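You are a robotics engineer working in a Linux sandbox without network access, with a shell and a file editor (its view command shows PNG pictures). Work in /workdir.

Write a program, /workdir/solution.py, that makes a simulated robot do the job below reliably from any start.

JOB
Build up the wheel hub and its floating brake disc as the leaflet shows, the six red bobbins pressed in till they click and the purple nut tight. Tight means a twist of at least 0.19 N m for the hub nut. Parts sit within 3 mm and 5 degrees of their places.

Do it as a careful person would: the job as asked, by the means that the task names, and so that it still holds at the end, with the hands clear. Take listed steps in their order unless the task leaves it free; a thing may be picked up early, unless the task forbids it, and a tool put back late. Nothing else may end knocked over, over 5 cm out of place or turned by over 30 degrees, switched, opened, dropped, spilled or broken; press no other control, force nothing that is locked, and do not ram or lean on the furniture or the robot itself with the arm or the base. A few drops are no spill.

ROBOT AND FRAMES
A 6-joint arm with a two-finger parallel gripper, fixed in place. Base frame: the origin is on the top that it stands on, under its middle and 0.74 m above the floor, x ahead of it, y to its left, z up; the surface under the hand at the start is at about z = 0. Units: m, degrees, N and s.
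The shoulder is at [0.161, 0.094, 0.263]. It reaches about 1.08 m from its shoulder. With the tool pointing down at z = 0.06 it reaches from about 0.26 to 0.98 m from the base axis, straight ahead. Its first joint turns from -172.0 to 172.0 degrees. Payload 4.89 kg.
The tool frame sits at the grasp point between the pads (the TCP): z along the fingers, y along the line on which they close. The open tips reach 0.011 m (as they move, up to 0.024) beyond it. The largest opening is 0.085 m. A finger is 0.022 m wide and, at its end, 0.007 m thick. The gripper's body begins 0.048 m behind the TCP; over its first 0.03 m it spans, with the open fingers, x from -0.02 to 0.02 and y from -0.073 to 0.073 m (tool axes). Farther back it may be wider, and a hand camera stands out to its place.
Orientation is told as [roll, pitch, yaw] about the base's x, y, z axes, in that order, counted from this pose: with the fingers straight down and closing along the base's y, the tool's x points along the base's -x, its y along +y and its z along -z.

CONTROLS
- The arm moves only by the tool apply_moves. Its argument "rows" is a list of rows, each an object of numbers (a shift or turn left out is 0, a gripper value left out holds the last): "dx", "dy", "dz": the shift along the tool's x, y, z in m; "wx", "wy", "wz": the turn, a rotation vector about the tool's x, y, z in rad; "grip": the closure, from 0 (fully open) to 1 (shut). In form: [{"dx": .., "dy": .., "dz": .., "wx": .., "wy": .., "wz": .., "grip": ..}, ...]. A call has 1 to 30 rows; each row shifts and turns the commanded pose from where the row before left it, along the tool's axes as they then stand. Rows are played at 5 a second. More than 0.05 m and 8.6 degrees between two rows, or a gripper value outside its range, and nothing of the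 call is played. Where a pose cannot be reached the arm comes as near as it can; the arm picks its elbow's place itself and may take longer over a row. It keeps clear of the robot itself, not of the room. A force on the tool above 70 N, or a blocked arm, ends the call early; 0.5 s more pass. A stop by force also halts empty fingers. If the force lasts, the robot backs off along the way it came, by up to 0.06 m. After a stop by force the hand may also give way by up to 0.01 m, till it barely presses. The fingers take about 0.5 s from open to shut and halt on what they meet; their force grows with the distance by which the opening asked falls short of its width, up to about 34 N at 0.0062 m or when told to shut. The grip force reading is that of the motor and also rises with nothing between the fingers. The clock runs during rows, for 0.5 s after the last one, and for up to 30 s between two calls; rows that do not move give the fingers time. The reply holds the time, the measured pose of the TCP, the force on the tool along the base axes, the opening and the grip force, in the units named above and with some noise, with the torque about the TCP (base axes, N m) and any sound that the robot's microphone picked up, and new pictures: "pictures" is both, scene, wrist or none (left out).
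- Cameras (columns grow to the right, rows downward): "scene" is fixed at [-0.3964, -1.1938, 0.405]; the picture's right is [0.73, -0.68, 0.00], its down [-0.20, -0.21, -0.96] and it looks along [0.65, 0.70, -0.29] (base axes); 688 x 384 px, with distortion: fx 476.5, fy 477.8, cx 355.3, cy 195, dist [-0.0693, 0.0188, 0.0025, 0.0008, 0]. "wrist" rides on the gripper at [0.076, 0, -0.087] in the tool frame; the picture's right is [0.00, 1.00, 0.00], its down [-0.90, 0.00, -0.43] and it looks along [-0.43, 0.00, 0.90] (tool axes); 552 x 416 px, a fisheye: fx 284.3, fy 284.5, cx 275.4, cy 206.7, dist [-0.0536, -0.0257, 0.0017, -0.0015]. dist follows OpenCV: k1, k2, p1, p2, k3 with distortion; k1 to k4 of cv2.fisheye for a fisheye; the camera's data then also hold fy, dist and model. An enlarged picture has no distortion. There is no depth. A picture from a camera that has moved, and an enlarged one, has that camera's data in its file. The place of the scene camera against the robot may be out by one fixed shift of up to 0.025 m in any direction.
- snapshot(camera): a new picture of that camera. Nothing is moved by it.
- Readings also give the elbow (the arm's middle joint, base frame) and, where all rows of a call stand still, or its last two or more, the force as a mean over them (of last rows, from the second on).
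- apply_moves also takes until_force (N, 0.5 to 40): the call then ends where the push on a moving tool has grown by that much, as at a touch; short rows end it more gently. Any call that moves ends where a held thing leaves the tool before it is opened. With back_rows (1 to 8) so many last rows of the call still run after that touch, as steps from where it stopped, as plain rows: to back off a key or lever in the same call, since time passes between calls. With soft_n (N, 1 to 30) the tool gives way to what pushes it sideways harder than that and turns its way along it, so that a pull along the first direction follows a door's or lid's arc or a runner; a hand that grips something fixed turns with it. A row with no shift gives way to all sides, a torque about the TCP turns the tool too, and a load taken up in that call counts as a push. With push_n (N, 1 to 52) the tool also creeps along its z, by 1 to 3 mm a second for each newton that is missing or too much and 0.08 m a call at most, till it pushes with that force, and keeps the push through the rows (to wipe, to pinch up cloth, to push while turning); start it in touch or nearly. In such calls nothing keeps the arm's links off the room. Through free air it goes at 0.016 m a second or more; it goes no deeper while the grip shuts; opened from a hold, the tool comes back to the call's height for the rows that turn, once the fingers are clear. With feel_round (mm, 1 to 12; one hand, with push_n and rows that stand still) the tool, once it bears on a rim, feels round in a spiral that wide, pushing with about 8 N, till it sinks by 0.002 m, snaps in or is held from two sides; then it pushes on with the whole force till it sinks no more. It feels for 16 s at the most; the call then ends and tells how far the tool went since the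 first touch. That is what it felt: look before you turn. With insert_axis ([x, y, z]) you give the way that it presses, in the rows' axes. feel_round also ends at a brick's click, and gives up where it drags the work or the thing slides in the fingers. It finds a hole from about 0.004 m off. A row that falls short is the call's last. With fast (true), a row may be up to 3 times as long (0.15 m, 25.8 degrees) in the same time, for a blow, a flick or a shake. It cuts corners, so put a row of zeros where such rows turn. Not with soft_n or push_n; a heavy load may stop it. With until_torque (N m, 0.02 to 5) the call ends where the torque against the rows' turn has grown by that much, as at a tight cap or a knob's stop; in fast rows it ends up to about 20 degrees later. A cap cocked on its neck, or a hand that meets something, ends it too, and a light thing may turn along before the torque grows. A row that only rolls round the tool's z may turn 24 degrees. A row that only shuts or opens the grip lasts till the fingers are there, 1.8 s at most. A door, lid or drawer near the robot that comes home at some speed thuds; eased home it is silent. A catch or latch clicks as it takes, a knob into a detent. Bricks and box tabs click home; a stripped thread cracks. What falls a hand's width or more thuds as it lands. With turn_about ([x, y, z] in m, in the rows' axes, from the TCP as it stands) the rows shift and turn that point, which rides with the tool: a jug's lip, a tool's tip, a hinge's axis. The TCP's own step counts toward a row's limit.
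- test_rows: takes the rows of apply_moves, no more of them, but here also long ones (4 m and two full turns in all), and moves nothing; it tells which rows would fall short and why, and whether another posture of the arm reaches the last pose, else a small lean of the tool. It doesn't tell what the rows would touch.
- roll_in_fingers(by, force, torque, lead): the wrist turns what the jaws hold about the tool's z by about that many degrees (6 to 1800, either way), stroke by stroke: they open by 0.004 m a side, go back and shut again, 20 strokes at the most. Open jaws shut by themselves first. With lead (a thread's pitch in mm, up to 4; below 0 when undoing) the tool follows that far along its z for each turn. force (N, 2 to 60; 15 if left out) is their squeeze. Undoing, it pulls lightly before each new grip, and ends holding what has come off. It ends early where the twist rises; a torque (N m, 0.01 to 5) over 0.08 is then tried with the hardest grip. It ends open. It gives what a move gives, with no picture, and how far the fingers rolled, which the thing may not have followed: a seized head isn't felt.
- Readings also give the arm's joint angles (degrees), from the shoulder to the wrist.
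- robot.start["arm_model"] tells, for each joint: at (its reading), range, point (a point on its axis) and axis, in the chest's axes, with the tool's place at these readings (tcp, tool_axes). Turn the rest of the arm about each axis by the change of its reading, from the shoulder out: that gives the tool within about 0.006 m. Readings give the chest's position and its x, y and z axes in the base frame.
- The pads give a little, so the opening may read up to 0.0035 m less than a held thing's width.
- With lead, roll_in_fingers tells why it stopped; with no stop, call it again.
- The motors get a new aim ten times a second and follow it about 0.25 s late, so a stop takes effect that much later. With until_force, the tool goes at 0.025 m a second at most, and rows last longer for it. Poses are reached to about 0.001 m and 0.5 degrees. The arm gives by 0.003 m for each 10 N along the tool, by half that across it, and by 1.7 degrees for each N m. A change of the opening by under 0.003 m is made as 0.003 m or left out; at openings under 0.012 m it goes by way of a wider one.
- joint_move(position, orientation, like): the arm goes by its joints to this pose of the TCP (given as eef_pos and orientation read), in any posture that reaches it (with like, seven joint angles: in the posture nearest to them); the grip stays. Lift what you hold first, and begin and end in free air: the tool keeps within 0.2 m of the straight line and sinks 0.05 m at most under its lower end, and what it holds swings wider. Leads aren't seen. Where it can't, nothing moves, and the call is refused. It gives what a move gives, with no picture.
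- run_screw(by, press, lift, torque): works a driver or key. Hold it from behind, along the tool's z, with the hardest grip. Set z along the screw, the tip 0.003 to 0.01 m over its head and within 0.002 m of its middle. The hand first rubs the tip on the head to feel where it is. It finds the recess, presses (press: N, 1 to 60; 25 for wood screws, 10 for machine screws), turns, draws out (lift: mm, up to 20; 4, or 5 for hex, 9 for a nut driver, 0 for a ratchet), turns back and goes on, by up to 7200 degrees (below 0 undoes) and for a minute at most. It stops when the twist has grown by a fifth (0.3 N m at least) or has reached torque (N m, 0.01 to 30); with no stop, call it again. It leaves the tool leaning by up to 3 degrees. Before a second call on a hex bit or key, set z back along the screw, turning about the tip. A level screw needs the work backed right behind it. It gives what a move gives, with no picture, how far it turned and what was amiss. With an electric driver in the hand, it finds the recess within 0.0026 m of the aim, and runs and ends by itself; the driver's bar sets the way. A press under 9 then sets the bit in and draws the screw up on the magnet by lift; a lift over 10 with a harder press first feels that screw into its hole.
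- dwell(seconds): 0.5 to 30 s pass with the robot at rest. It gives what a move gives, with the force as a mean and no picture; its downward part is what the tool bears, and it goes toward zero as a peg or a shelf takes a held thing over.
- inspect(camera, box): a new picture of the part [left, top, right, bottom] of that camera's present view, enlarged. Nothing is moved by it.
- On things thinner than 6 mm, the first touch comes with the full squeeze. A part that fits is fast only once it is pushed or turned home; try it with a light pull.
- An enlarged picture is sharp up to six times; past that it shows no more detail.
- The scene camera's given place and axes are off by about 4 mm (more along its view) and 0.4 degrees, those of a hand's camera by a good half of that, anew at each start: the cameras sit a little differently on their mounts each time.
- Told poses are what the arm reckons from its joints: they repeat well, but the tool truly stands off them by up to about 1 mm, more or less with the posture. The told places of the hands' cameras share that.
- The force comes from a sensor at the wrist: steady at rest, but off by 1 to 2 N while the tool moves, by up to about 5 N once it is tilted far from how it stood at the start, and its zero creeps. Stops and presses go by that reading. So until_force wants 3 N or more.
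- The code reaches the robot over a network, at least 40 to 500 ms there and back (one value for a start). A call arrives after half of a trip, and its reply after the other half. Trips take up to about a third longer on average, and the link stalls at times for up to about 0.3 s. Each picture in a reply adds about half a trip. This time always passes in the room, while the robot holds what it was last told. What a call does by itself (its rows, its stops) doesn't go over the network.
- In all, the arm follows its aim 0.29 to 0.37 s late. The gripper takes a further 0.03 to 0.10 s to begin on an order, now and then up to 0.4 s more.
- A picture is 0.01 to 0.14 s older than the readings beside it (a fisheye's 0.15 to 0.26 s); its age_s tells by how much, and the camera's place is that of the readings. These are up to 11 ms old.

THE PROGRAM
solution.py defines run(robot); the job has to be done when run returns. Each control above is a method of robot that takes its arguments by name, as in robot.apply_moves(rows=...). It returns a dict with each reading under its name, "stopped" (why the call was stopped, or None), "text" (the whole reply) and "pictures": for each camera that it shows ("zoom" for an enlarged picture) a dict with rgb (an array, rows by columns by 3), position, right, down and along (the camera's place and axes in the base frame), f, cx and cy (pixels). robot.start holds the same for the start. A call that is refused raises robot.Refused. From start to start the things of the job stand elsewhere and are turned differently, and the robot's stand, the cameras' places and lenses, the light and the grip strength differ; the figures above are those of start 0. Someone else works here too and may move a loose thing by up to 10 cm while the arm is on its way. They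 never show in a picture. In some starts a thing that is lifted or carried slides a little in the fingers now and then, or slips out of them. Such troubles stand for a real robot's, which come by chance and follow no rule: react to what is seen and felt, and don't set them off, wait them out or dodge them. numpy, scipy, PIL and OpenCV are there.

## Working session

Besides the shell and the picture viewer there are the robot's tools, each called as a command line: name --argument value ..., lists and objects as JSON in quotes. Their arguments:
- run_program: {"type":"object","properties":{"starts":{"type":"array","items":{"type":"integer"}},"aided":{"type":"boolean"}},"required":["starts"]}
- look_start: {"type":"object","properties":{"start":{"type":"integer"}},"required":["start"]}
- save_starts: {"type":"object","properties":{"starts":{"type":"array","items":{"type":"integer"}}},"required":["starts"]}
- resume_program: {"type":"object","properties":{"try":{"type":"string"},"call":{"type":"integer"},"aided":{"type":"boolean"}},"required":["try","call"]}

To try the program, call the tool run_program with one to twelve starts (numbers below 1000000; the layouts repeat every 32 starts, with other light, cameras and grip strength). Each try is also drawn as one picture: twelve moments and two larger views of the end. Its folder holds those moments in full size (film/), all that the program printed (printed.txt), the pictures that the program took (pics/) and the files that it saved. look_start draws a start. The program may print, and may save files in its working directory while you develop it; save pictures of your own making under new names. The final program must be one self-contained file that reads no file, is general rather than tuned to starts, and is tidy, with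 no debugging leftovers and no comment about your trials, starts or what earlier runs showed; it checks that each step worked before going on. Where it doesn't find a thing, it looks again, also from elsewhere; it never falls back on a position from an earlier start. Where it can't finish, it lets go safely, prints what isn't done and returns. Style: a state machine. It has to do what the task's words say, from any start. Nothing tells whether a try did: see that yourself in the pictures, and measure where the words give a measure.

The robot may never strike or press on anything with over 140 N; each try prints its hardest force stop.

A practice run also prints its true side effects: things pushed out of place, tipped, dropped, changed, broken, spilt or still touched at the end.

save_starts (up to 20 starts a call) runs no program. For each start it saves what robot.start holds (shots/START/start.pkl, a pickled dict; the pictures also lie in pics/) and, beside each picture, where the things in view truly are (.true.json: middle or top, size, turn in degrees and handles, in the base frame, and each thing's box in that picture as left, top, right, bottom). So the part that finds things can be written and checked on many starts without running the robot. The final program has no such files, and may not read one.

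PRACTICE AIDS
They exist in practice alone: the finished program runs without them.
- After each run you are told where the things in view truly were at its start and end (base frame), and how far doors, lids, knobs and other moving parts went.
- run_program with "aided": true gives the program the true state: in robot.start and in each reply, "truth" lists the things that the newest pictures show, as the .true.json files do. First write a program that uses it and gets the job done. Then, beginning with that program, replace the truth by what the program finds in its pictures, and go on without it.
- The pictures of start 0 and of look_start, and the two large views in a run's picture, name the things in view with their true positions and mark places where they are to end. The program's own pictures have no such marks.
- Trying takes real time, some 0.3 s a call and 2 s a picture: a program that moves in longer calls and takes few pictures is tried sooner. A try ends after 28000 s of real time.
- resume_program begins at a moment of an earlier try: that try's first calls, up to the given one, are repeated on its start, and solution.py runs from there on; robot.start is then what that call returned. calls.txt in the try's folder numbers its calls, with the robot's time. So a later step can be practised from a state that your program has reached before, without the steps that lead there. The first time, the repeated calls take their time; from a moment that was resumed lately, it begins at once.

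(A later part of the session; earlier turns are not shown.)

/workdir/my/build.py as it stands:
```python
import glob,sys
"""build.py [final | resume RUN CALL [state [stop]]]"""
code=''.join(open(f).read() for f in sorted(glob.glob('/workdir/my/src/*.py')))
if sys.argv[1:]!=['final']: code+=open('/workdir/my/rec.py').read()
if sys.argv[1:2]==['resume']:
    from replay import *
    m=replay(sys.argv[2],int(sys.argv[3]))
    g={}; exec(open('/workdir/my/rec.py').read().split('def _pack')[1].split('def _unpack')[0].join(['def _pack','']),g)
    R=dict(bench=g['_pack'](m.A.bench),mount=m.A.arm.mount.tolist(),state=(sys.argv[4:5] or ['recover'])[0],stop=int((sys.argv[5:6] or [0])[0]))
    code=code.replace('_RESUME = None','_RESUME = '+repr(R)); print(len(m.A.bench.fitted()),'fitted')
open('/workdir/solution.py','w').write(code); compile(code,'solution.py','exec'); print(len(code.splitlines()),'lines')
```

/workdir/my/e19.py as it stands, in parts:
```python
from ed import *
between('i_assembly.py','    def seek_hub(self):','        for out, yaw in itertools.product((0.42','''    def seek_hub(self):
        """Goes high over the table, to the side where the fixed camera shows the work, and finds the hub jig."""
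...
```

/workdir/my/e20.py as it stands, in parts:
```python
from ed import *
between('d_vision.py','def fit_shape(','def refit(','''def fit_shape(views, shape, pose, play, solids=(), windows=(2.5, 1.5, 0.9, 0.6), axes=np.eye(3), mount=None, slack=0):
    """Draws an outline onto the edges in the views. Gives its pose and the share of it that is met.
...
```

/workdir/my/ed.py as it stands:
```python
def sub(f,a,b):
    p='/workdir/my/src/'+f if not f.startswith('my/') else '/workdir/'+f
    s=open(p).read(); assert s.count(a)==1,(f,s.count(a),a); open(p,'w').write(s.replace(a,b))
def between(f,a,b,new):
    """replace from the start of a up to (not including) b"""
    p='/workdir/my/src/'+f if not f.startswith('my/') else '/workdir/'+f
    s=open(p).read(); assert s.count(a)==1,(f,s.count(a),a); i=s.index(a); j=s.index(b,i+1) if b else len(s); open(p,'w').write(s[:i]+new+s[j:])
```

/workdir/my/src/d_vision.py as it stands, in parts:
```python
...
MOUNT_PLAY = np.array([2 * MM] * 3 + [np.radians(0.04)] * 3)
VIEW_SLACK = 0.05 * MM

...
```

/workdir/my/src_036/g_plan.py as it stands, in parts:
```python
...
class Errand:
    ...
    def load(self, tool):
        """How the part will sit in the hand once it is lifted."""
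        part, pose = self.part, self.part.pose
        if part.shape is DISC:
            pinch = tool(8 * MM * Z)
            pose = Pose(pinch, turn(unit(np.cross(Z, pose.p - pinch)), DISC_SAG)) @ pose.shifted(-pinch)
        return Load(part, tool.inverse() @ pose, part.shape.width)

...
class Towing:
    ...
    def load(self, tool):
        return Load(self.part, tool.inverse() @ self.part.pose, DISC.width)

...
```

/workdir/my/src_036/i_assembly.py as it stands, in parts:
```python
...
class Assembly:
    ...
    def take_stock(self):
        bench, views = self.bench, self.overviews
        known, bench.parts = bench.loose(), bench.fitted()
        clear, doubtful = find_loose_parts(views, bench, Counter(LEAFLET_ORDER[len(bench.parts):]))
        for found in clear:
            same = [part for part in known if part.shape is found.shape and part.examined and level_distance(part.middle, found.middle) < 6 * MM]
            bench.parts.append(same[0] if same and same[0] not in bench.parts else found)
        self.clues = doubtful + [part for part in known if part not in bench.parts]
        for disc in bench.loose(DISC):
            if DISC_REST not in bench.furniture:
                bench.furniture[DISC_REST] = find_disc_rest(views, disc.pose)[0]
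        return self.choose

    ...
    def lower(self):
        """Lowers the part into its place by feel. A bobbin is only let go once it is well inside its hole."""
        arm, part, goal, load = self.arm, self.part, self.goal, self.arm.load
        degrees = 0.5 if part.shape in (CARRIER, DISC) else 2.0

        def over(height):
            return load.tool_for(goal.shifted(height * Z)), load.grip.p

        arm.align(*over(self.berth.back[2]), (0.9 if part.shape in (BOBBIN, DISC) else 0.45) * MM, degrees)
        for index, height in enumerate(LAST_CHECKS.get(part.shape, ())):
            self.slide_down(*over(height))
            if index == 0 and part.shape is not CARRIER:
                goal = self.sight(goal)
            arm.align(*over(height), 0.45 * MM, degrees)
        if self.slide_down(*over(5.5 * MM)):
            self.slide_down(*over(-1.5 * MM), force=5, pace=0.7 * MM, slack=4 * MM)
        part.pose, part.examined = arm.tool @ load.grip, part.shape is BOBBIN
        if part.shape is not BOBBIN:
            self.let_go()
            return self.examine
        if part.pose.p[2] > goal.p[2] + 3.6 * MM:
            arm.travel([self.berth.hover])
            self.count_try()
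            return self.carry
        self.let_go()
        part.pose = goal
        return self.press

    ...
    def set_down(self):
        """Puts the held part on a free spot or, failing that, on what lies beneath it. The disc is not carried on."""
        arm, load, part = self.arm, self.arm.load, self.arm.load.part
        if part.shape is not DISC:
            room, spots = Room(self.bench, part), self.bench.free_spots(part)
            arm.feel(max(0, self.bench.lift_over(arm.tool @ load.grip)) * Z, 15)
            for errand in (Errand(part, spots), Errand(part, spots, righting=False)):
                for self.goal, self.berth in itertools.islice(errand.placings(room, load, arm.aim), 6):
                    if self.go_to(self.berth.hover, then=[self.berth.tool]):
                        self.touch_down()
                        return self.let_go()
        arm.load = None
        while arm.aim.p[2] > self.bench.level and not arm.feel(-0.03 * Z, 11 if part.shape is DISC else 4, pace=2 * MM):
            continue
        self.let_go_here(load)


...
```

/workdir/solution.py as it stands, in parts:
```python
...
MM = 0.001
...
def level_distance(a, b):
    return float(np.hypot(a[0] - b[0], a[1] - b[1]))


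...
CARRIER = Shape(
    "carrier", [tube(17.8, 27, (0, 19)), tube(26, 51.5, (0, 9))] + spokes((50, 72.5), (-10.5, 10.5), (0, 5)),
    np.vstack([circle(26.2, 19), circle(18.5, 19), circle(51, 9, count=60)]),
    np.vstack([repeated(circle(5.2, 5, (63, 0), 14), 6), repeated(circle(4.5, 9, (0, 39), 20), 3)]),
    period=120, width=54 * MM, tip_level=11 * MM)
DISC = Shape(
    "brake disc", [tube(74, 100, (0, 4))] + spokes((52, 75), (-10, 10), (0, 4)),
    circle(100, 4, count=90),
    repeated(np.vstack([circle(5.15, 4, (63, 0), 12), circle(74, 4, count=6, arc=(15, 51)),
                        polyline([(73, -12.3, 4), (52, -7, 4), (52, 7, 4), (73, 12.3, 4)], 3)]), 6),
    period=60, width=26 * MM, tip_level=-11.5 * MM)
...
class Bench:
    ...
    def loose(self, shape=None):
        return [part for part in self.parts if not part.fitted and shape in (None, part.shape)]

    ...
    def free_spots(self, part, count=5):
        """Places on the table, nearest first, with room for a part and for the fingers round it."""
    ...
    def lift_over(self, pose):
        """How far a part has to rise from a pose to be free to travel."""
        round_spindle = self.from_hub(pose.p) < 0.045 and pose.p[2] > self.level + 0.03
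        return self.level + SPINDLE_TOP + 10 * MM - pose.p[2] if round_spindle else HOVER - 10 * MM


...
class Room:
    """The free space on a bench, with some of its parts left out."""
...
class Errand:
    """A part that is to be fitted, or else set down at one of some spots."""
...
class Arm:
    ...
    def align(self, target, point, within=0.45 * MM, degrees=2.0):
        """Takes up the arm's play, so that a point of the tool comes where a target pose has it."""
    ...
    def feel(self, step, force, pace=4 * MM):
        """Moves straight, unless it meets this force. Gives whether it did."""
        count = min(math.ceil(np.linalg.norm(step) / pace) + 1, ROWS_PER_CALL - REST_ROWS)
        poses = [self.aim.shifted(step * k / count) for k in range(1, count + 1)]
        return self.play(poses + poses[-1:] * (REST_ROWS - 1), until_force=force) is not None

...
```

```bash
cd /workdir/my; sleep 45; tail -1 o1.txt; python3 - <<'EOF'
import pickle,glob,numpy as np
for f in glob.glob('rows_*.pkl'):
    for run,n,name,r in pickle.load(open(f,'rb')):
        if min(x[0] for x in r)<0.62: print(run,n,name,np.round(r,2).tolist())
EOF
grep -B8 -A12 "s=0.48" ../runs/035_start13/dev.txt | cut -c1-140
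```

```text
036_start21 s 0.51/0.68 xy 1.84/2.8 z 0.61/1.2 t 0.9/2.7 | s 0.59/0.80 xy 1.89/2.8 z 0.80/2.6 t 0.6/2.0 | s 0.63/0.85 xy 1.88/2.7 z 1.03/2.4 t 0.4/1.2 | s 0.63/0.86 xy 1.88/2.8 z 1.28/2.5 t 0.3/1.0
035_start13 374 bobbin [[0.49, 0.61, 1.06, 4.66], [0.49, 0.61, 1.11, 4.98], [0.5, 0.62, 1.04, 4.81], [0.51, 0.76, 1.23, 5.08]]
036_start21 45 bobbin [[0.51, 1.53, 0.53, 1.97], [0.76, 1.58, 0.45, 0.37], [0.79, 1.48, 0.56, 0.13], [0.8, 1.34, 0.83, 0.12]]
036_start21 93 carrier [[0.52, 1.69, 0.64, 0.49], [0.64, 1.95, 0.96, 0.46], [0.78, 1.78, 1.63, 0.21], [0.82, 1.69, 1.84, 0.14]]
036_start21 217 bobbin [[0.62, 2.03, 0.48, 0.81], [0.82, 2.08, 0.47, 0.11], [0.82, 2.05, 0.58, 0.1], [0.82, 2.01, 0.76, 0.1]]
036_start21 309 bobbin [[0.52, 2.55, 0.8, 1.52], [0.82, 2.64, 0.75, 0.21], [0.83, 2.71, 0.85, 0.15], [0.83, 2.83, 1.06, 0.13]]
036_start21 384 bobbin [[0.53, 1.88, 0.45, 0.2], [0.59, 2.26, 0.52, 1.28], [0.81, 2.26, 0.59, 0.03], [0.8, 2.16, 0.82, 0.04]]
036_start21 546 bearing [[0.62, 1.89, 1.2, 2.65], [0.68, 1.99, 1.04, 2.02], [0.81, 1.78, 1.73, 0.99], [0.82, 1.73, 2.21, 0.62]]
036_start21 553 nut [[0.58, 2.25, 1.14, 0.46], [0.75, 2.11, 1.37, 0.4], [0.88, 2.11, 1.82, 0.33], [0.92, 2.17, 2.49, 0.18]]
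   ref bobb (129.9,-568.2,0.5)y0.0t0.0 d=[-0.6,-1.3,0.0] a=0.0 s=0.00
Hitch in pick: the bobbin is no longer where it was
#346 654s recover bobbin
#347 659s survey bobbin
#367 689s take_stock bobbin
   bobb[106,-375,0] bobb[246,-683,0] bobb[136,-503,0] toot[142,-693,0] bear[142,-845,0] bear[250,-922,0] spac[379,-893,0] nut[492,-884,0]
   leaflet (157.2,-10.4,0.0)y-1.0t0.0 bobbin board (-149.6,1.3,0.0)y-0.1t0.0 disc rest (-7.8,293.3,0.0)y-268.9t0.0
#367 689s examine bobbin
   rec bobb (138.4,-489.7,10.9)y-173.1t94.7 d=[2.6,13.1,10.7] a=94.7 s=0.48 err=[0.1,0.6,1.1]
   rec bobb (137.3,-490.0,9.3)y80.7t89.9 d=[1.4,12.8,9.1] a=89.9 s=0.87 err=[-0.3,0.1,0.4]
#378 726s approach bobbin
   park lean 45 yaw -99 open 22 cost 21
   ref bobb (137.4,-490.1,10.2)y80.7t89.9 d=[0.1,-0.1,0.8] a=0.0 s=0.88 err=[-0.2,0.1,1.2]
#388 751s carry bobbin
   ref bobb (30.4,-742.8,30.9)y13.7t0.7 d=[0.2,-1.0,-0.5] a=0.8 s=0.82 err=[-0.4,0.2,0.9]
#391 757s park bobbin
      #393 p=[0.0338, -0.721, 0.0297] F=[-2.4, -0.1, 1.7] M=[0.08, -0.29, 0.25] stopped in row 11: the force on the tool changed by as much 
   left at (30.7,-741.4,0.9)y13.8t0.8 goal (30.4,-741.4,0.2)y13.7t0.0
#395 766s examine bobbin
   rec bobb (245.4,-683.5,0.8)y-0.0t0.2 d=[-0.5,-0.7,0.6] a=0.2 s=0.86 err=[-0.6,-0.5,0.8]
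#402 778s approach bobbin
```

```bash
cd /workdir/my; grep -n "VIEW_SLACK" src/*.py; cat > e21.py <<'EOF'
from ed import *
sub('d_vision.py','VIEW_SLACK = 0.05 * MM','VIEW_SLACK = 0.04 * MM')
sub('i_assembly.py','self.clues = doubtful + [part for part in known if part not in bench.parts]',
 '''lost = [part for part in known if all(level_distance(part.middle, other.middle) > 0.015 for other in bench.loose(part.shape))]
        self.clues = lost + doubtful''')
sub('i_assembly.py','''            arm.align(*over(height), 0.45 * MM, degrees)
''','''            arm.align(*over(height), (1 if part.shape is CARRIER else 0.45) * MM, degrees)
''')
between('i_assembly.py','''        if part.shape is not DISC:
            room, spots = Room''','''            for errand in (Errand(part, spots), Errand(part, spots, righting=False)):
                for self.goal''','''        if part.shape is not DISC and not arm.feel(max(0, self.bench.lift_over(arm.tool @ load.grip)) * Z, 15):
            room, spots = Room(self.bench, part), self.bench.free_spots(part)
''')
sub('i_assembly.py','''on what lies beneath it. The disc is not carried on."""''','''on what lies beneath it: so with the disc, or a part that sticks."""''')
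EOF
python3 e21.py; cd ..; python3 my/build.py; awk 'length>140{print FILENAME":"FNR": "length}' my/src/*.py; python3 -m pyflakes solution.py 2>&1 | head
```

```text
src/d_vision.py:151:VIEW_SLACK = 0.05 * MM
src/d_vision.py:319:        fits = [fit_shape(views, shape, guess, play, solids, windows, slack=VIEW_SLACK) for guess in guesses]
2011 lines
my/src/i_assembly.py:91: 145
my/src/i_assembly.py:109: 144
my/src/i_assembly.py:146: 161
python3.13: No module named pyflakes
```

```bash
cd /workdir; cat > my/lint.py <<'EOF'
import ast,glob,re,collections
code=''.join(open(f).read() for f in sorted(glob.glob('/workdir/my/src/*.py')))
t=ast.parse(code); uses=collections.Counter()
for n in ast.walk(t):
    if isinstance(n,ast.Name) and isinstance(n.ctx,ast.Load): uses[n.id]+=1
    if isinstance(n,ast.Attribute) and isinstance(n.ctx,ast.Load): uses[n.attr]+=1
for n in ast.walk(t):
    if isinstance(n,(ast.FunctionDef,ast.ClassDef)) and not uses[n.name] and not n.name.startswith('__'): print('unused def',n.name)
    if isinstance(n,ast.Name) and isinstance(n.ctx,ast.Store) and not uses[n.id] and n.id!='_': print('unused name',n.id)
    if isinstance(n,ast.Attribute) and isinstance(n.ctx,ast.Store) and not uses[n.attr]: print('unused attr',n.attr)
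    if isinstance(n,ast.alias) and not uses[n.asname or n.name]: print('unused import',n.name)
    if isinstance(n,ast.FunctionDef):
        ld={x.id for x in ast.walk(n) if isinstance(x,ast.Name) and isinstance(x.ctx,ast.Load)}
        for x in ast.walk(n):
            if isinstance(x,ast.Name) and isinstance(x.ctx,ast.Store) and x.id not in ld and x.id!='_': print('unused local',n.name,x.id)
        for a in n.args.args:
            if a.arg not in ld and a.arg!='self': print('unused arg',n.name,a.arg)
L=code.splitlines(); print(len(L),'lines;',*[f">{w}:{sum(len(l)>w for l in L)}" for w in (100,110,120,130)])
EOF
python3 my/lint.py; awk 'length>120{print FILENAME":"FNR": "$0}' my/src/*.py | cut -c8-
```

```text
1916 lines; >100:221 >110:114 >120:58 >130:20
b_shapes.py:52:     return Solid(np.array([x - radius, y - radius, z[0]]) * MM, np.array([x + radius, y + radius, z[1]]) * MM, bore * MM)
b_shapes.py:137:     return Shape(name, [tube(bore, radius, (0, height))], edges, other_edges, period, 2 * radius * MM, height / 4 * MM, travel * MM)
b_shapes.py:153:                ([(8.5, 9.9), (8.5, 18.85), (7.55, 20)], [(4.8, 1.35), (3.6, 0), (4.8, 10)])]      # of its head and of its stem
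b_shapes.py:154: BOBBIN = Shape("bobbin", [tube(0, 8.5, (10, 18.9)), tube(0, 7.5, (18, 20)), tube(0, 4.8, (1.3, 10)), tube(0, 3.6, (0, 2))],
b_shapes.py:158: BEARING = ring_shape("bearing", 17.8, 27.5, 10, [(17.9, 8.8), (20.4, 9.1), (25.1, 8.9), (27.5, 9), (17.8, 0.6), (27.5, 0.5)])
b_shapes.py:180: LEAFLET = Shape("leaflet", [box((0, 45), (-210, 210), (0, 306), Pose(R=turn(Y, 30))), box((60, 195), (-210, 210), (0, 110)),
c_robot.py:19:     return float(np.interp(opening / MM, [0, 8.3, 17, 25, 30, 42, 54, 64, 72, 85], [1, .9, .8, .7, .65, .5, .36, .25, .15, 0]))
c_robot.py:77:     strain = max(0, (cosine - 0.8) / 0.17, (np.degrees(bend) - 142) / 15.5, (abs(roll) - 145) / 25, (abs(swivel) - 145) / 20,
c_robot.py:80:     balls = np.vstack([np.c_[forearm[3:], np.full(6, 0.05)], np.c_[np.linspace(knuckle, wrist + WRIST_LINK * back, 3), np.full(3, 0.062)],
d_vision.py:173:     seen = np.any([view.sees(pose(outline[:, :3]), placed(shape.solids, pose) + list(solids)) for view in views], axis=0)
d_vision.py:199:     families = [[nudged(middle, change * spread, np.eye(3)) for change in random.uniform(-1, 1, (1500, 6))] for _ in range(4)]
d_vision.py:202:             poses = [pose for pose in poses if pose.p[2] - shape.radius * np.hypot(*pose.axis[:2]) > heights[0] - 4 * MM] or poses
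d_vision.py:249:             pairs.append((view, scale, shape.outline[use, :3], (uv + offset[:, None] * across)[use], across[use] / max(0.6, reach / 3)))
d_vision.py:260:     return fit_shape(views, shape, search_shape(views, shape, pose, 5 * MM, solids, any_turn=False), play, solids, windows, axes)
d_vision.py:310:     starts = [Pose(middle + 2 * MM * axis, swing(Z, axis)) for axis in [Z, -Z] + [bearing_to(a) for a in range(0, 360, 60)]]
d_vision.py:312:     return guesses + [Pose(guess(BOBBIN_HEAD), start.R) @ Pose(-BOBBIN_HEAD) for guess, start in zip(guesses[:2], starts)]
d_vision.py:316:     """The pose of a part, between two heights, from close views of the place where it is thought to be, and how well it fits."""
d_vision.py:320:         fits = [(pose, share) for pose, share in fits if heights[0] - 2.5 * MM < pose(shape.skin)[:, 2].min() < heights[1] + 5 * MM]
d_vision.py:329:     leaning = [search_shape(views, shape, guess, 3 * MM, solids) for guess in search_leaning(views, shape, near, heights, solids)]
e_find.py:44:         return cv2.convexHull(self.points[labels == 1 + np.argmax(stats[1:, cv2.CC_STAT_AREA])][:, :2].astype(np.float32))
e_find.py:104:         pose, share = fit_shape(views, HUB, hub, ANY_WAY * [1, 1, 1, 0, 0, 1], STAND, (5, 3, 1.5, 0.9, 0.6, 0.6), mount=mount)
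e_find.py:112:     tries = [search_shape(views, shape, near.spun(a), span, solids, any_turn=False) for a in (-6, 0, 6) for span in (0.05, 0.13)]
e_find.py:113:     return max((fit_shape(views, shape, pose, ON_A_LEVEL, solids, windows=(9, 5, 3)) for pose in tries), key=lambda fit: fit[1])
e_find.py:138:             return bench.from_hub(place) < covered and all(level_distance(place, b.pose.p) > 0.012 for b in bench.fitted(shape))
e_find.py:140:         places = [(place, 22 * MM if shape is DISC else 0) for place in (middle if shape is DISC else low).find(shape, count + 2, on_table)]
e_find.py:147:                 pose, share = fit_shape(views, shape, search_shape(views, shape, rough, 8 * MM, solids), ON_A_LEVEL, solids, windows=(3, 2))
e_find.py:148:             if len(found) < count and all(level_distance(pose.p, other.pose.p) > 1.7 * shape.radius for other in found) and share > 0.4:
g_plan.py:46:         return self.hub.p + Z * (36 * MM + sum(part.shape.height for part in self.fitted() if part.shape not in (DISC, BOBBIN)))
g_plan.py:79:             return [flat_pose(self.hub.p + 41 * MM * Z, self.fitted(CARRIER)[0].pose.yaw + a) for a in range(0, 360, 60)]
g_plan.py:118:                     and all(posture(tool).strain < 0.25 and whole.for_hand(tool, WIDE_OPEN) > 0.01 for tool in above[::-1])):
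g_plan.py:176:                 for solids, points, size, enough in ((near_hand, rest, extra, 0.025), (self.solids, balls[:, :3], balls[:, 3], 0.09))]
g_plan.py:216:             points = [tool(hand_skin(round(opening / MM))[0])] + ([(tool @ load.grip)(load.part.shape.skin)] if load else [])
g_plan.py:249:             if self.for_hand(tool, WIDE_OPEN) < TRAVEL_ROOM or self.for_hand(tool, 0) < 5 * MM or tool.p[2] < self.level + 0.06:
g_plan.py:257:     """Paths, easiest first, that take the hand high over the table toward an azimuth. Some swivel clear of the post first."""
g_plan.py:263:     return sorted(paths, key=lambda path: sum(posture(tool).strain ** 2 for tool in traced([start] + path, 0.02, 5)[2:]))
g_plan.py:295:         return [(cost, frame) for level, cost in ((shape.tip_level, 0), (-6 * MM, 12)) for frame in rim_frames(pose, level)]
g_plan.py:302:     return [(0, flat_pose(pose(BOBBIN_HEAD) - depth * MM * Z, heading(pose.axis) + flip)) for depth in (6.8, 4.5) for flip in (0, 180)]
g_plan.py:399:     """A disc that lies too flat for a firm grasp. Held by the very fingertips, it is slid up to a prop and tipped onto it."""
g_plan.py:407:         props = [solid for shape, pose in room.bench.furniture.items() if shape is not LEAFLET for solid in placed(shape.solids, pose)]
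g_plan.py:414:             far = next((far for far in np.arange(0.01, 0.34, 0.005) if distance_to_any(props, rim + far * way).min() < -6 * MM), None)
g_plan.py:427:             return path and (cost + berth.cost + 100 * tool.distance_to(path[0]) + 900 * path[1].distance_to(path[2]), berth)
g_plan.py:430:         tools = [grasp_tool(frame, 0, DISC.width) for frame in rim_frames(disc, 1.1 * MM + max(0, room.level - disc.p[2]))]
g_plan.py:431:         return best_first([(20 * posture(tool).strain + 0.02 * abs(posture(tool).yaw - here_yaw), tool) for tool in tools], judged, 12)
h_arm.py:87:         """Goes through free air, easing in and out of each leg of a path. The heavy disc goes by feel, in short hops."""
i_assembly.py:6: IN_HAND = np.array([3 * MM, 1 * MM, 1.5 * MM, 1.5, 4, 4])   # play of a held part; y is the closing line, z the part's axis
i_assembly.py:66:             if self.go_to_view(bench.hub((x, y, 0)), 0.08, 0.4, (20, 6, 34), [view.tool for view in before[index:index + 1]]):
i_assembly.py:79:         hub, share = gauge_hub(views, fit_shape(self.overviews, HUB, bench.hub, ON_A_LEVEL, windows=(6, 4, 2))[0], self.arm.mount)
i_assembly.py:91:             same = [part for part in known if part.shape is found.shape and part.examined and level_distance(part.middle, found.middle) < 6 * MM]
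i_assembly.py:93:         lost = [part for part in known if all(level_distance(part.middle, other.middle) > 0.015 for other in bench.loose(part.shape))]
i_assembly.py:109:         crowding = [part for part in bench.loose() if shape in (CARRIER, DISC) and part.shape not in (CARRIER, DISC) and bench.crowds_hub(part)]
i_assembly.py:117:         suspects = [part for part in self.clues if part.shape is shape] + [Part(shape, bench.seats(shape)[0])] * (shape is not BOBBIN)
i_assembly.py:146:         neighbours = sorted((other for other in bench.loose() if other is not part), key=lambda other: math.dist(other.middle, part.middle) - other.shape.radius)
i_assembly.py:158:         view = arm.close_look(around(berth.tool(tip) if part.shape is DISC else part.middle, part.shape.radius + 8 * MM))
i_assembly.py:183:         """Brings the disc onto a prop, where the fingers can reach past its rim. If they lose it, it only settles on the table."""
i_assembly.py:276:         tool = min((grasp_tool(frame, 0, NUT.width) for frame in frames), key=lambda tool: abs(posture(tool).yaw - heading(home) + 15))
i_assembly.py:347:             pose, share = find_furniture(self.overviews, shape, flat_pose([*expected.p[:2], bench.level], expected.yaw), STAND)
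i_assembly.py:403:         """Lowers the held part. Where it catches, it gives way and rubs round for the way in. Gives whether it got there."""
i_assembly.py:448:         """Puts the held part on a free spot or, failing that, on what lies beneath it: so with the disc, or a part that sticks."""
```

run_program --starts '[53,100,101,102,103,104,105,106,107,108]' --aided true

```text
start 53: the program ran to its end; ended at 1161 s after 596 calls; force stops 0; side effects: none; picture: runs/037_start53/film.png
truly, at the start (base frame, m): disc carrier middle [0.379, -0.675, 0.01], turned -85.0 degrees; floating brake disc middle [0.253, -0.157, 0.024], turned -106.0 degrees; toothed ring middle [0.263, -0.884, 0.005], turned 124.0 degrees; wheel bearing middle [0.132, -0.644, 0.005], turned 91.0 degrees; bearing spacer middle [0.437, -0.879, 0.008], turned -103.0 degrees; wheel bearing middle [0.35, -0.82, 0.005], turned -90.0 degrees; disc bobbin middle [0.026, -0.511, 0.01], turned 174.0 degrees; disc bobbin middle [0.348, -0.569, 0.01], turned -100.0 degrees; disc bobbin middle [0.446, -0.553, 0.01], turned -161.0 degrees; disc bobbin middle [0.156, -0.76, 0.01], turned 138.0 degrees; disc bobbin middle [0.26, -0.571, 0.01], turned 118.0 degrees; disc bobbin middle [0.468, -0.815, 0.01], turned -4.0 degrees; hub nut middle [0.563, -0.791, 0.006], turned 22.0 degrees; bobbin board middle [0.18, -0.46, 0.009], turned -90.0 degrees; disc rest middle [0.253, -0.157, 0.011], turned -114.0 degrees
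truly, at the end (base frame, m): disc carrier middle [0.33, -0.46, 0.046], turned -90.0 degrees; floating brake disc middle [0.33, -0.46, 0.043], turned -150.0 degrees; toothed ring middle [0.33, -0.46, 0.06], turned 124.0 degrees; wheel bearing middle [0.33, -0.46, 0.069], turned 91.0 degrees; bearing spacer middle [0.33, -0.46, 0.082], turned -103.0 degrees; wheel bearing middle [0.33, -0.46, 0.094], turned -90.0 degrees; disc bobbin middle [0.33, -0.397, 0.045], turned 174.0 degrees; disc bobbin middle [0.275, -0.492, 0.045], turned -101.0 degrees; disc bobbin middle [0.385, -0.492, 0.045], turned -161.0 degrees; disc bobbin middle [0.276, -0.429, 0.045], turned 122.0 degrees; disc bobbin middle [0.33, -0.523, 0.045], turned 117.0 degrees; disc bobbin middle [0.385, -0.429, 0.045], turned 40.0 degrees; hub nut middle [0.33, -0.46, 0.106], turned 34.0 degrees; leaflet middle [0.589, -0.46, 0.133], turned -90.0 degrees; bobbin board middle [0.18, -0.46, 0.009], turned -90.0 degrees; disc rest middle [0.253, -0.157, 0.011], turned -114.0 degrees
The hub is built up: all six bobbins have clicked and the nu

start 100: the program ran to its end; ended at 1702 s after 817 calls; force stops 0; side effects: none; picture: runs/037_start100/film.png
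truly, at the start (base frame, m): disc carrier middle [0.343, -0.665, 0.01], turned -74.0 degrees; floating brake disc middle [0.271, -0.149, 0.024], turned -87.0 degrees; toothed ring middle [0.04, -0.56, 0.005], turned 127.0 degrees; wheel bearing middle [0.142, -0.713, 0.005], turned -79.0 degrees; bearing spacer middle [0.108, -0.842, 0.008], turned 8.0 degrees; wheel bearing middle [0.406, -0.865, 0.005], turned 179.0 degrees; disc bobbin middle [0.22, -0.35, 0.01], turned 55.0 degrees; disc bobbin middle [0.188, -0.58, 0.01], turned 120.0 degrees; disc bobbin middle [0.069, -0.422, 0.01], turned -101.0 degrees; disc bobbin middle [0.088, -0.752, 0.009], turned 34.0 degrees; disc bobbin middle [0.408, -0.435, 0.01], turned -31.0 degrees; disc bobbin middle [0.047, -0.379, 0.01], turned 107.0 degrees; hub nut middle [0.268, -0.914, 0.006], turned -58.0 degrees; bobbin board middle [0.13, -0.46, 0.009], turned -90.0 degrees
truly, at the end (base frame, m): disc carrier middle [0.28, -0.46, 0.046], turned -91.0 degrees; floating brake disc middle [0.28, -0.46, 0.043], turned -31.0 degrees; toothed ring middle [0.28, -0.46, 0.06], turned 124.0 degrees; wheel bearing middle [0.28, -0.46, 0.069], turned -79.0 degrees; bearing spacer middle [0.28, -0.46, 0.082], turned 32.0 degrees; wheel bearing middle [0.28, -0.46, 0.094], turned 179.0 degrees; disc bobbin middle [0.335, -0.429, 0.045], turned 56.0 degrees; disc bobbin middle [0.279, -0.523, 0.045], turned 119.0 degrees; disc bobbin middle [0.226, -0.428, 0.045], turned -100.0 degrees; disc bobbin middle [0.225, -0.491, 0.045], turned 170.0 degrees; disc bobbin middle [0.334, -0.492, 0.045], turned -67.0 degrees; disc bobbin middle [0.281, -0.397, 0.045], turned 106.0 degrees; hub nut middle [0.28, -0.46, 0.106], turned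 -61.0 degrees; bobbin board middle [0.13, -0.46, 0.009], turned -90.0 degrees; disc rest middle [0.271, -0.149, 0.011], turned -95.0 degrees; leaflet middle [0.539, -0.46, 0.133], turned -90.0 degrees
carry: the bobbin slipped out of the fingers | examine: the bobbin is not where it was seen | pick: the bobbin is no longer where it was | pick: the bobbin is no longer where it was | carry: there is no way to put the bobbin down | carry: the spacer slipped out of the fingers | The hub is built up: all six bobbins have clicked and the nu

start 101: the program ran to its end; ended at 1240 s after 626 calls; force stops 0; side effects: none; picture: runs/037_start101/film.png
truly, at the start (base frame, m): disc carrier middle [0.651, -0.208, 0.01], turned -54.0 degrees; floating brake disc middle [0.322, 0.153, 0.024], turned -62.0 degrees; toothed ring middle [0.544, -0.443, 0.005], turned 32.0 degrees; wheel bearing middle [0.672, -0.466, 0.005], turned -175.0 degrees; bearing spacer middle [0.6, -0.339, 0.008], turned 96.0 degrees; wheel bearing middle [0.861, -0.191, 0.005], turned -12.0 degrees; disc bobbin middle [0.361, -0.18, 0.01], turned 5.0 degrees; disc bobbin middle [0.379, -0.042, 0.01], turned 63.0 degrees; disc bobbin middle [0.602, 0.04, 0.01], turned -25.0 degrees; disc bobbin middle [0.466, -0.033, 0.018], turned 103.0 degrees; disc bobbin middle [0.504, -0.346, 0.01], turned -165.0 degrees; disc bobbin middle [0.622, -0.016, 0.01], turned -92.0 degrees; hub nut middle [0.882, -0.372, 0.006], turned 33.0 degrees; leaflet middle [0.706, 0.126, 0.133], turned -45.0 degrees; bobbin board middle [0.417, -0.163, 0.009], turned -45.0 degrees; disc rest middle [0.322, 0.153, 0.011], turned -70.0 degrees
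truly, at the end (base frame, m): disc carrier middle [0.523, -0.056, 0.046], turned -45.0 degrees; floating brake disc middle [0.523, -0.057, 0.043], turned 16.0 degrees; toothed ring middle [0.523, -0.057, 0.06], turned 33.0 degrees; wheel bearing middle [0.523, -0.056, 0.094], turned -176.0 degrees; bearing spacer middle [0.523, -0.057, 0.082], turned 96.0 degrees; wheel bearing middle [0.523, -0.056, 0.069], turned -15.0 degrees; disc bobbin middle [0.507, -0.117, 0.045], turned 5.0 degrees; disc bobbin middle [0.463, -0.073, 0.045], turned 63.0 degrees; disc bobbin middle [0.584, -0.04, 0.045], turned -26.0 degrees; disc bobbin middle [0.539, 0.005, 0.045], turned 102.0 degrees; disc bobbin middle [0.479, -0.012, 0.045], turned -165.0 degrees; disc bobbin middle [0.568, -0.101, 0.045], turned -105.0 degrees; hub nut middle [0.523, -0.057, 0.106], turned 32.0 degrees; leaflet middle [0.706, 0.126, 0.133], turned -45.0 degrees; bobbin board middle [0.417, -0.163, 0.009], turned -45.0 degrees; disc rest middle [0.322, 0.153, 0.011], turned -70.0 degrees
examine: the bobbin is not where it was seen | The hub is built up: all six bobbins have clicked and the nu

start 102: the program ran to its end; ended at 1283 s after 599 calls; force stops 0; side effects: none; picture: runs/037_start102/film.png
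truly, at the start (base frame, m): disc carrier middle [0.445, -0.587, 0.01], turned -78.0 degrees; floating brake disc middle [0.289, -0.078, 0.024], turned -107.0 degrees; toothed ring middle [0.063, -0.48, 0.005], turned 97.0 degrees; wheel bearing middle [0.302, -0.702, 0.005], turned -5.0 degrees; bearing spacer middle [0.131, -0.72, 0.008], turned -171.0 degrees; wheel bearing middle [0.485, -0.729, 0.005], turned 147.0 degrees; disc bobbin middle [0.335, -0.24, 0.008], turned 156.0 degrees; disc bobbin middle [0.399, -0.335, 0.018], turned 94.0 degrees; disc bobbin middle [0.264, -0.485, 0.01], turned 169.0 degrees; disc bobbin middle [0.258, -0.542, 0.01], turned 115.0 degrees; disc bobbin middle [0.141, -0.563, 0.01], turned 81.0 degrees; disc bobbin middle [0.294, -0.41, 0.018], turned 24.0 degrees; hub nut middle [0.061, -0.611, 0.006], turned 43.0 degrees; leaflet middle [0.56, -0.265, 0.133], turned -87.0 degrees; bobbin board middle [0.18, -0.36, 0.009], turned -90.0 degrees
truly, at the end (base frame, m): disc carrier middle [0.33, -0.36, 0.046], turned -90.0 degrees; floating brake disc middle [0.33, -0.36, 0.043], turned -90.0 degrees; toothed ring middle [0.33, -0.36, 0.06], turned 88.0 degrees; wheel bearing middle [0.33, -0.36, 0.069], turned -3.0 degrees; bearing spacer middle [0.33, -0.36, 0.082], turned -168.0 degrees; wheel bearing middle [0.33, -0.36, 0.094], turned 145.0 degrees; disc bobbin middle [0.384, -0.328, 0.045], turned 71.0 degrees; disc bobbin middle [0.33, -0.297, 0.045], turned 94.0 degrees; disc bobbin middle [0.331, -0.423, 0.045], turned 169.0 degrees; disc bobbin middle [0.385, -0.391, 0.045], turned 130.0 degrees; disc bobbin middle [0.275, -0.329, 0.045], turned 81.0 degrees; disc bobbin middle [0.276, -0.392, 0.045], turned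 24.0 degrees; hub nut middle [0.33, -0.36, 0.106], turned 80.0 degrees; leaflet middle [0.56, -0.265, 0.133], turned -87.0 degrees; bobbin board middle [0.18, -0.36, 0.009], turned -90.0 degrees; disc rest middle [0.289, -0.078, 0.011], turned -115.0 degrees
The hub is built up: all six bobbins have clicked and the nu

start 103: the program ran to its end; ended at 1275 s after 621 calls; force stops 0; side effects: none; picture: runs/037_start103/film.png
truly, at the start (base frame, m): disc carrier middle [0.395, -0.599, 0.01], turned -96.0 degrees; floating brake disc middle [0.293, -0.123, 0.024], turned -106.0 degrees; toothed ring middle [0.021, -0.482, 0.005], turned -105.0 degrees; wheel bearing middle [0.443, -0.347, 0.005], turned -71.0 degrees; bearing spacer middle [0.112, -0.747, 0.008], turned 20.0 degrees; wheel bearing middle [0.263, -0.729, 0.005], turned 79.0 degrees; disc bobbin middle [0.29, -0.304, 0.01], turned -106.0 degrees; disc bobbin middle [0.245, -0.521, 0.01], turned -99.0 degrees; disc bobbin middle [0.194, -0.738, 0.01], turned -47.0 degrees; disc bobbin middle [0.266, -0.706, 0.02], turned 39.0 degrees; disc bobbin middle [0.276, -0.563, 0.01], turned -166.0 degrees; disc bobbin middle [0.126, -0.319, 0.01], turned 116.0 degrees; hub nut middle [0.397, -0.768, 0.006], turned -33.0 degrees; bobbin board middle [0.18, -0.41, 0.009], turned -90.0 degrees
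truly, at the end (base frame, m): disc carrier middle [0.33, -0.41, 0.046], turned -90.0 degrees; floating brake disc middle [0.33, -0.41, 0.043], turned -30.0 degrees; toothed ring middle [0.33, -0.41, 0.06], turned -96.0 degrees; wheel bearing middle [0.33, -0.41, 0.094], turned -72.0 degrees; bearing spacer middle [0.33, -0.41, 0.082], turned 19.0 degrees; wheel bearing middle [0.33, -0.41, 0.069], turned 77.0 degrees; disc bobbin middle [0.384, -0.379, 0.045], turned -106.0 degrees; disc bobbin middle [0.275, -0.442, 0.045], turned -98.0 degrees; disc bobbin middle [0.33, -0.347, 0.045], turned -47.0 degrees; disc bobbin middle [0.385, -0.442, 0.045], turned 8.0 degrees; disc bobbin middle [0.33, -0.473, 0.045], turned 178.0 degrees; disc bobbin middle [0.275, -0.379, 0.045], turned 128.0 degrees; hub nut middle [0.33, -0.41, 0.106], turned -34.0 degrees; bobbin board middle [0.18, -0.41, 0.009], turned -90.0 degrees; disc rest middle [0.293, -0.122, 0.011], turned -114.0 degrees; leaflet middle [0.589, -0.41, 0.133], turned -90.0 degrees
pick: the carrier is no longer where it was | The hub is built up: all six bobbins have clicked and the nu

start 104: the program ran to its end; ended at 1745 s after 752 calls; force stops 0; side effects: none; picture: runs/037_start104/film.png
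truly, at the start (base frame, m): disc carrier middle [0.401, -0.596, 0.01], turned 80.0 degrees; floating brake disc middle [0.235, -0.037, 0.024], turned -91.0 degrees; toothed ring middle [0.264, -0.767, 0.005], turned 120.0 degrees; wheel bearing middle [0.35, -0.435, 0.005], turned 42.0 degrees; bearing spacer middle [0.218, -0.546, 0.008], turned -46.0 degrees; wheel bearing middle [0.374, -0.794, 0.005], turned 36.0 degrees; disc bobbin middle [0.274, -0.376, 0.018], turned 154.0 degrees; disc bobbin middle [0.129, -0.225, 0.01], turned 149.0 degrees; disc bobbin middle [0.282, -0.175, 0.01], turned 118.0 degrees; disc bobbin middle [0.281, -0.425, 0.01], turned 89.0 degrees; disc bobbin middle [0.122, -0.374, 0.01], turned 146.0 degrees; disc bobbin middle [0.109, -0.576, 0.01], turned 59.0 degrees; hub nut middle [0.57, -0.698, 0.006], turned -161.0 degrees
truly, at the end (base frame, m): disc carrier middle [0.33, -0.31, 0.046], turned 30.0 degrees; floating brake disc middle [0.33, -0.31, 0.043], turned -30.0 degrees; toothed ring middle [0.33, -0.31, 0.06], turned 123.0 degrees; wheel bearing middle [0.33, -0.31, 0.069], turned 43.0 degrees; wheel bearing middle [0.33, -0.31, 0.094], turned 14.0 degrees; disc bobbin middle [0.331, -0.247, 0.045], turned 154.0 degrees; disc bobbin middle [0.385, -0.279, 0.045], turned 148.0 degrees; disc bobbin middle [0.276, -0.278, 0.045], turned 134.0 degrees; disc bobbin middle [0.33, -0.373, 0.045], turned -28.0 degrees; disc bobbin middle [0.276, -0.341, 0.045], turned -155.0 degrees; disc bobbin middle [0.385, -0.342, 0.045], turned 73.0 degrees; hub nut middle [0.33, -0.31, 0.106], turned -148.0 degrees; leaflet middle [0.589, -0.31, 0.133], turned -90.0 degrees; bobbin board middle [0.18, -0.31, 0.009], turned -90.0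 degrees; disc rest middle [0.235, -0.037, 0.011], turned -99.0 degrees
examine: the spacer is not where it was seen | carry: the bearing slipped out of the fingers | carry: the bearing slipped out of the fingers | The hub is built up: all six bobbins have clicked and the nu

start 105: the program ran to its end; ended at 1639 s after 784 calls; force stops 0; side effects: none; picture: runs/037_start105/film.png
truly, at the start (base frame, m): disc carrier middle [0.68, -0.203, 0.01], turned -96.0 degrees; floating brake disc middle [0.334, 0.109, 0.024], turned -64.0 degrees; toothed ring middle [0.442, -0.032, 0.005], turned -33.0 degrees; wheel bearing middle [0.475, -0.394, 0.005], turned 144.0 degrees; bearing spacer middle [0.729, -0.383, 0.008], turned 160.0 degrees; wheel bearing middle [0.636, -0.477, 0.005], turned -68.0 degrees; disc bobbin middle [0.357, -0.297, 0.01], turned 2.0 degrees; disc bobbin middle [0.482, -0.392, 0.008], turned -27.0 degrees; disc bobbin middle [0.379, -0.226, 0.01], turned 87.0 degrees; disc bobbin middle [0.306, -0.279, 0.01], turned -101.0 degrees; disc bobbin middle [0.556, -0.023, 0.018], turned 120.0 degrees; disc bobbin middle [0.647, -0.015, 0.01], turned -101.0 degrees; hub nut middle [1.008, -0.222, 0.006], turned -108.0 degrees
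truly, at the end (base frame, m): disc carrier middle [0.559, -0.092, 0.046], turned -45.0 degrees; floating brake disc middle [0.559, -0.092, 0.043], turned -45.0 degrees; toothed ring middle [0.559, -0.092, 0.06], turned -38.0 degrees; wheel bearing middle [0.559, -0.092, 0.069], turned 143.0 degrees; bearing spacer middle [0.559, -0.092, 0.082], turned 177.0 degrees; wheel bearing middle [0.558, -0.092, 0.094], turned -69.0 degrees; disc bobbin middle [0.62, -0.076, 0.045], turned -116.0 degrees; disc bobbin middle [0.603, -0.136, 0.045], turned -31.0 degrees; disc bobbin middle [0.498, -0.108, 0.045], turned 117.0 degrees; disc bobbin middle [0.542, -0.153, 0.045], turned -100.0 degrees; disc bobbin middle [0.514, -0.047, 0.045], turned 121.0 degrees; disc bobbin middle [0.575, -0.031, 0.045], turned -116.0 degrees; hub nut middle [0.559, -0.092, 0.106], turned -102.0 degrees; leaflet middle [0.777, 0.049, 0.133], turned -45.0 degrees; bobbin board middle [0.453, -0.198, 0.009], turned -45.0 degrees; disc rest middle [0.335, 0.109, 0.011], turned -72.0 degrees
examine: the bobbin is not where it was seen | carry: the spacer slipped out of the fingers | The hub is built up: all six bobbins have clicked and the nu

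start 106: the program ran to its end; ended at 1116 s after 576 calls; force stops 0; side effects: none; picture: runs/037_start106/film.png
truly, at the start (base frame, m): disc carrier middle [0.668, -0.182, 0.01], turned 118.0 degrees; floating brake disc middle [0.32, 0.049, 0.024], turned -50.0 degrees; toothed ring middle [0.626, -0.352, 0.005], turned -157.0 degrees; wheel bearing middle [0.511, -0.463, 0.005], turned 102.0 degrees; bearing spacer middle [0.85, -0.18, 0.008], turned -140.0 degrees; wheel bearing middle [0.795, -0.351, 0.005], turned 40.0 degrees; disc bobbin middle [0.315, -0.218, 0.01], turned 106.0 degrees; disc bobbin middle [0.364, -0.352, 0.01], turned 158.0 degrees; disc bobbin middle [0.726, -0.308, 0.01], turned -27.0 degrees; disc bobbin middle [0.563, -0.261, 0.01], turned 87.0 degrees; disc bobbin middle [0.488, -0.38, 0.01], turned -157.0 degrees; disc bobbin middle [0.61, -0.474, 0.01], turned 38.0 degrees; hub nut middle [0.953, -0.358, 0.006], turned 169.0 degrees; bobbin board middle [0.417, -0.233, 0.009], turned -45.0 degrees; disc rest middle [0.32, 0.049, 0.011], turned -58.0 degrees
truly, at the end (base frame, m): disc carrier middle [0.523, -0.127, 0.046], turned 75.0 degrees; floating brake disc middle [0.523, -0.128, 0.043], turned -45.0 degrees; toothed ring middle [0.523, -0.128, 0.06], turned -164.0 degrees; wheel bearing middle [0.523, -0.127, 0.069], turned 101.0 degrees; bearing spacer middle [0.523, -0.127, 0.082], turned -141.0 degrees; wheel bearing middle [0.523, -0.128, 0.094], turned 40.0 degrees; disc bobbin middle [0.462, -0.144, 0.045], turned 105.0 degrees; disc bobbin middle [0.479, -0.083, 0.045], turned 158.0 degrees; disc bobbin middle [0.584, -0.111, 0.045], turned -27.0 degrees; disc bobbin middle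 [0.568, -0.172, 0.045], turned 86.0 degrees; disc bobbin middle [0.507, -0.188, 0.045], turned 157.0 degrees; disc bobbin middle [0.54, -0.067, 0.045], turned 65.0 degrees; hub nut middle [0.523, -0.127, 0.106], turned -176.0 degrees; bobbin board middle [0.417, -0.233, 0.009], turned -45.0 degrees; disc rest middle [0.32, 0.049, 0.011], turned -58.0 degrees; leaflet middle [0.706, 0.056, 0.133], turned -45.0 degrees
carry: the bearing slipped out of the fingers | The hub is built up: all six bobbins have clicked and the nu

start 107: the program ran to its end; ended at 69 s after 42 calls; force stops 0; side effects: none; picture: runs/037_start107/film.png
truly, at the start (base frame, m): disc carrier middle [0.093, 0.627, 0.01], turned 102.0 degrees; floating brake disc middle [0.102, 0.25, 0.024], turned 90.0 degrees; toothed ring middle [0.238, 0.725, 0.005], turned 8.0 degrees; wheel bearing middle [0.115, 0.824, 0.005], turned 66.0 degrees; bearing spacer middle [-0.042, 0.897, 0.008], turned 171.0 degrees; wheel bearing middle [0.351, 0.786, 0.005], turned -149.0 degrees; disc bobbin middle [0.277, 0.254, 0.01], turned 51.0 degrees; disc bobbin middle [0.219, 0.581, 0.01], turned -113.0 degrees; disc bobbin middle [0.33, 0.599, 0.01], turned 168.0 degrees; disc bobbin middle [0.174, 0.424, 0.018], turned -97.0 degrees; disc bobbin middle [0.068, 0.507, 0.018], turned 152.0 degrees; disc bobbin middle [0.151, 0.745, 0.01], turned 130.0 degrees; hub nut middle [0.019, 0.792, 0.006], turned 68.0 degrees; bobbin board middle [0.27, 0.46, 0.009], turned 90.0 degrees
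truly, at the end (base frame, m): disc carrier middle [0.093, 0.627, 0.01], turned 102.0 degrees; floating brake disc middle [0.102, 0.25, 0.024], turned 90.0 degrees; toothed ring middle [0.238, 0.725, 0.005], turned 8.0 degrees; wheel bearing middle [0.115, 0.824, 0.005], turned 66.0 degrees; bearing spacer middle [-0.042, 0.897, 0.008], turned 171.0 degrees; wheel bearing middle [0.351, 0.786, 0.005], turned -149.0 degrees; disc bobbin middle [0.277, 0.254, 0.01], turned 51.0 degrees; disc bobbin middle [0.219, 0.581, 0.01], turned -113.0 degrees; disc bobbin middle [0.33, 0.599, 0.01], turned 168.0 degrees; disc bobbin middle [0.174, 0.424, 0.018], turned -97.0 degrees; disc bobbin middle [0.068, 0.507, 0.018], turned 152.0 degrees; disc bobbin middle [0.151, 0.745, 0.01], turned 130.0 degrees; hub nut middle [0.019, 0.792, 0.006], turned 68.0 degrees; bobbin board middle [0.27, 0.46, 0.009], turned 90.0 degrees; disc rest middle [0.102, 0.25, 0.011], turned 82.0 degrees; leaflet middle [-0.139, 0.46, 0.133], turned 90.0 degrees
the arm did not get through (stopped in row 8: the ar | survey: the arm did not get through (stopped in row 7: the ar | survey: the arm did not get through (stopped in row 8: the ar | survey: the arm did not get through (stopped in row 7: the ar | survey: the arm did not get through (stopped in row 8: the ar | survey: the arm did not get through (stopped in row 7: the ar | survey: the arm did not get through (stopped in row 8: the ar | Not finished: the arm did not get through (stopped in row 8:

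start 108: the program ran to its end; ended at 1624 s after 723 calls; force stops 0; side effects: none; picture: runs/037_start108/film.png
truly, at the start (base frame, m): disc carrier middle [0.265, -0.687, 0.01], turned -57.0 degrees; floating brake disc middle [0.238, -0.167, 0.024], turned -110.0 degrees; toothed ring middle [0.004, -0.538, 0.005], turned 82.0 degrees; wheel bearing middle [0.437, -0.914, 0.005], turned -80.0 degrees; bearing spacer middle [0.274, -0.84, 0.008], turned -175.0 degrees; wheel bearing middle [0.118, -0.743, 0.005], turned -171.0 degrees; disc bobbin middle [0.194, -0.389, 0.01], turned -141.0 degrees; disc bobbin middle [0.19, -0.563, 0.01], turned 96.0 degrees; disc bobbin middle [0.188, -0.511, 0.01], turned 128.0 degrees; disc bobbin middle [0.396, -0.544, 0.01], turned -81.0 degrees; disc bobbin middle [0.045, -0.606, 0.01], turned -175.0 degrees; disc bobbin middle [0.208, -0.351, 0.01], turned 1.0 degrees; hub nut middle [0.087, -0.886, 0.006], turned 43.0 degrees; disc rest middle [0.238, -0.167, 0.011], turned -118.0 degrees; leaflet middle [0.525, -0.491, 0.133], turned -90.0 degrees; bobbin board middle [0.13, -0.46, 0.009], turned -90.0 degrees
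truly, at the end (base frame, m): disc carrier middle [0.28, -0.46, 0.046], turned -90.0 degrees; floating brake disc middle [0.28, -0.461, 0.043], turned -30.0 degrees; toothed ring middle [0.28, -0.46, 0.06], turned 106.0 degrees; wheel bearing middle [0.28, -0.46, 0.094], turned -78.0 degrees; bearing spacer middle [0.28, -0.46, 0.082], turned -175.0 degrees; wheel bearing middle [0.28, -0.46, 0.069], turned -166.0 degrees; disc bobbin middle [0.28, -0.397, 0.045], turned -140.0 degrees; disc bobbin middle [0.225, -0.491, 0.045], turned 96.0 degrees; disc bobbin middle [0.28, -0.523, 0.045], turned 82.0 degrees; disc bobbin middle [0.334, -0.492, 0.045], turned -82.0 degrees; disc bobbin middle [0.226, -0.428, 0.045], turned -178.0 degrees; disc bobbin middle [0.335, -0.429, 0.045], turned 0.0 degrees; hub nut middle [0.28, -0.46, 0.106], turned 43.0 degrees; leaflet middle [0.525, -0.491, 0.133], turned -90.0 degrees; bobbin board middle [0.13, -0.46, 0.009], turned -90.0 degrees; disc rest middle [0.239, -0.168, 0.011], turned -118.0 degrees
carry: the toothed ring slipped out of the fingers | pick: the bearing is no longer where it was | The hub is built up: all six bobbins have clicked and the nu
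```

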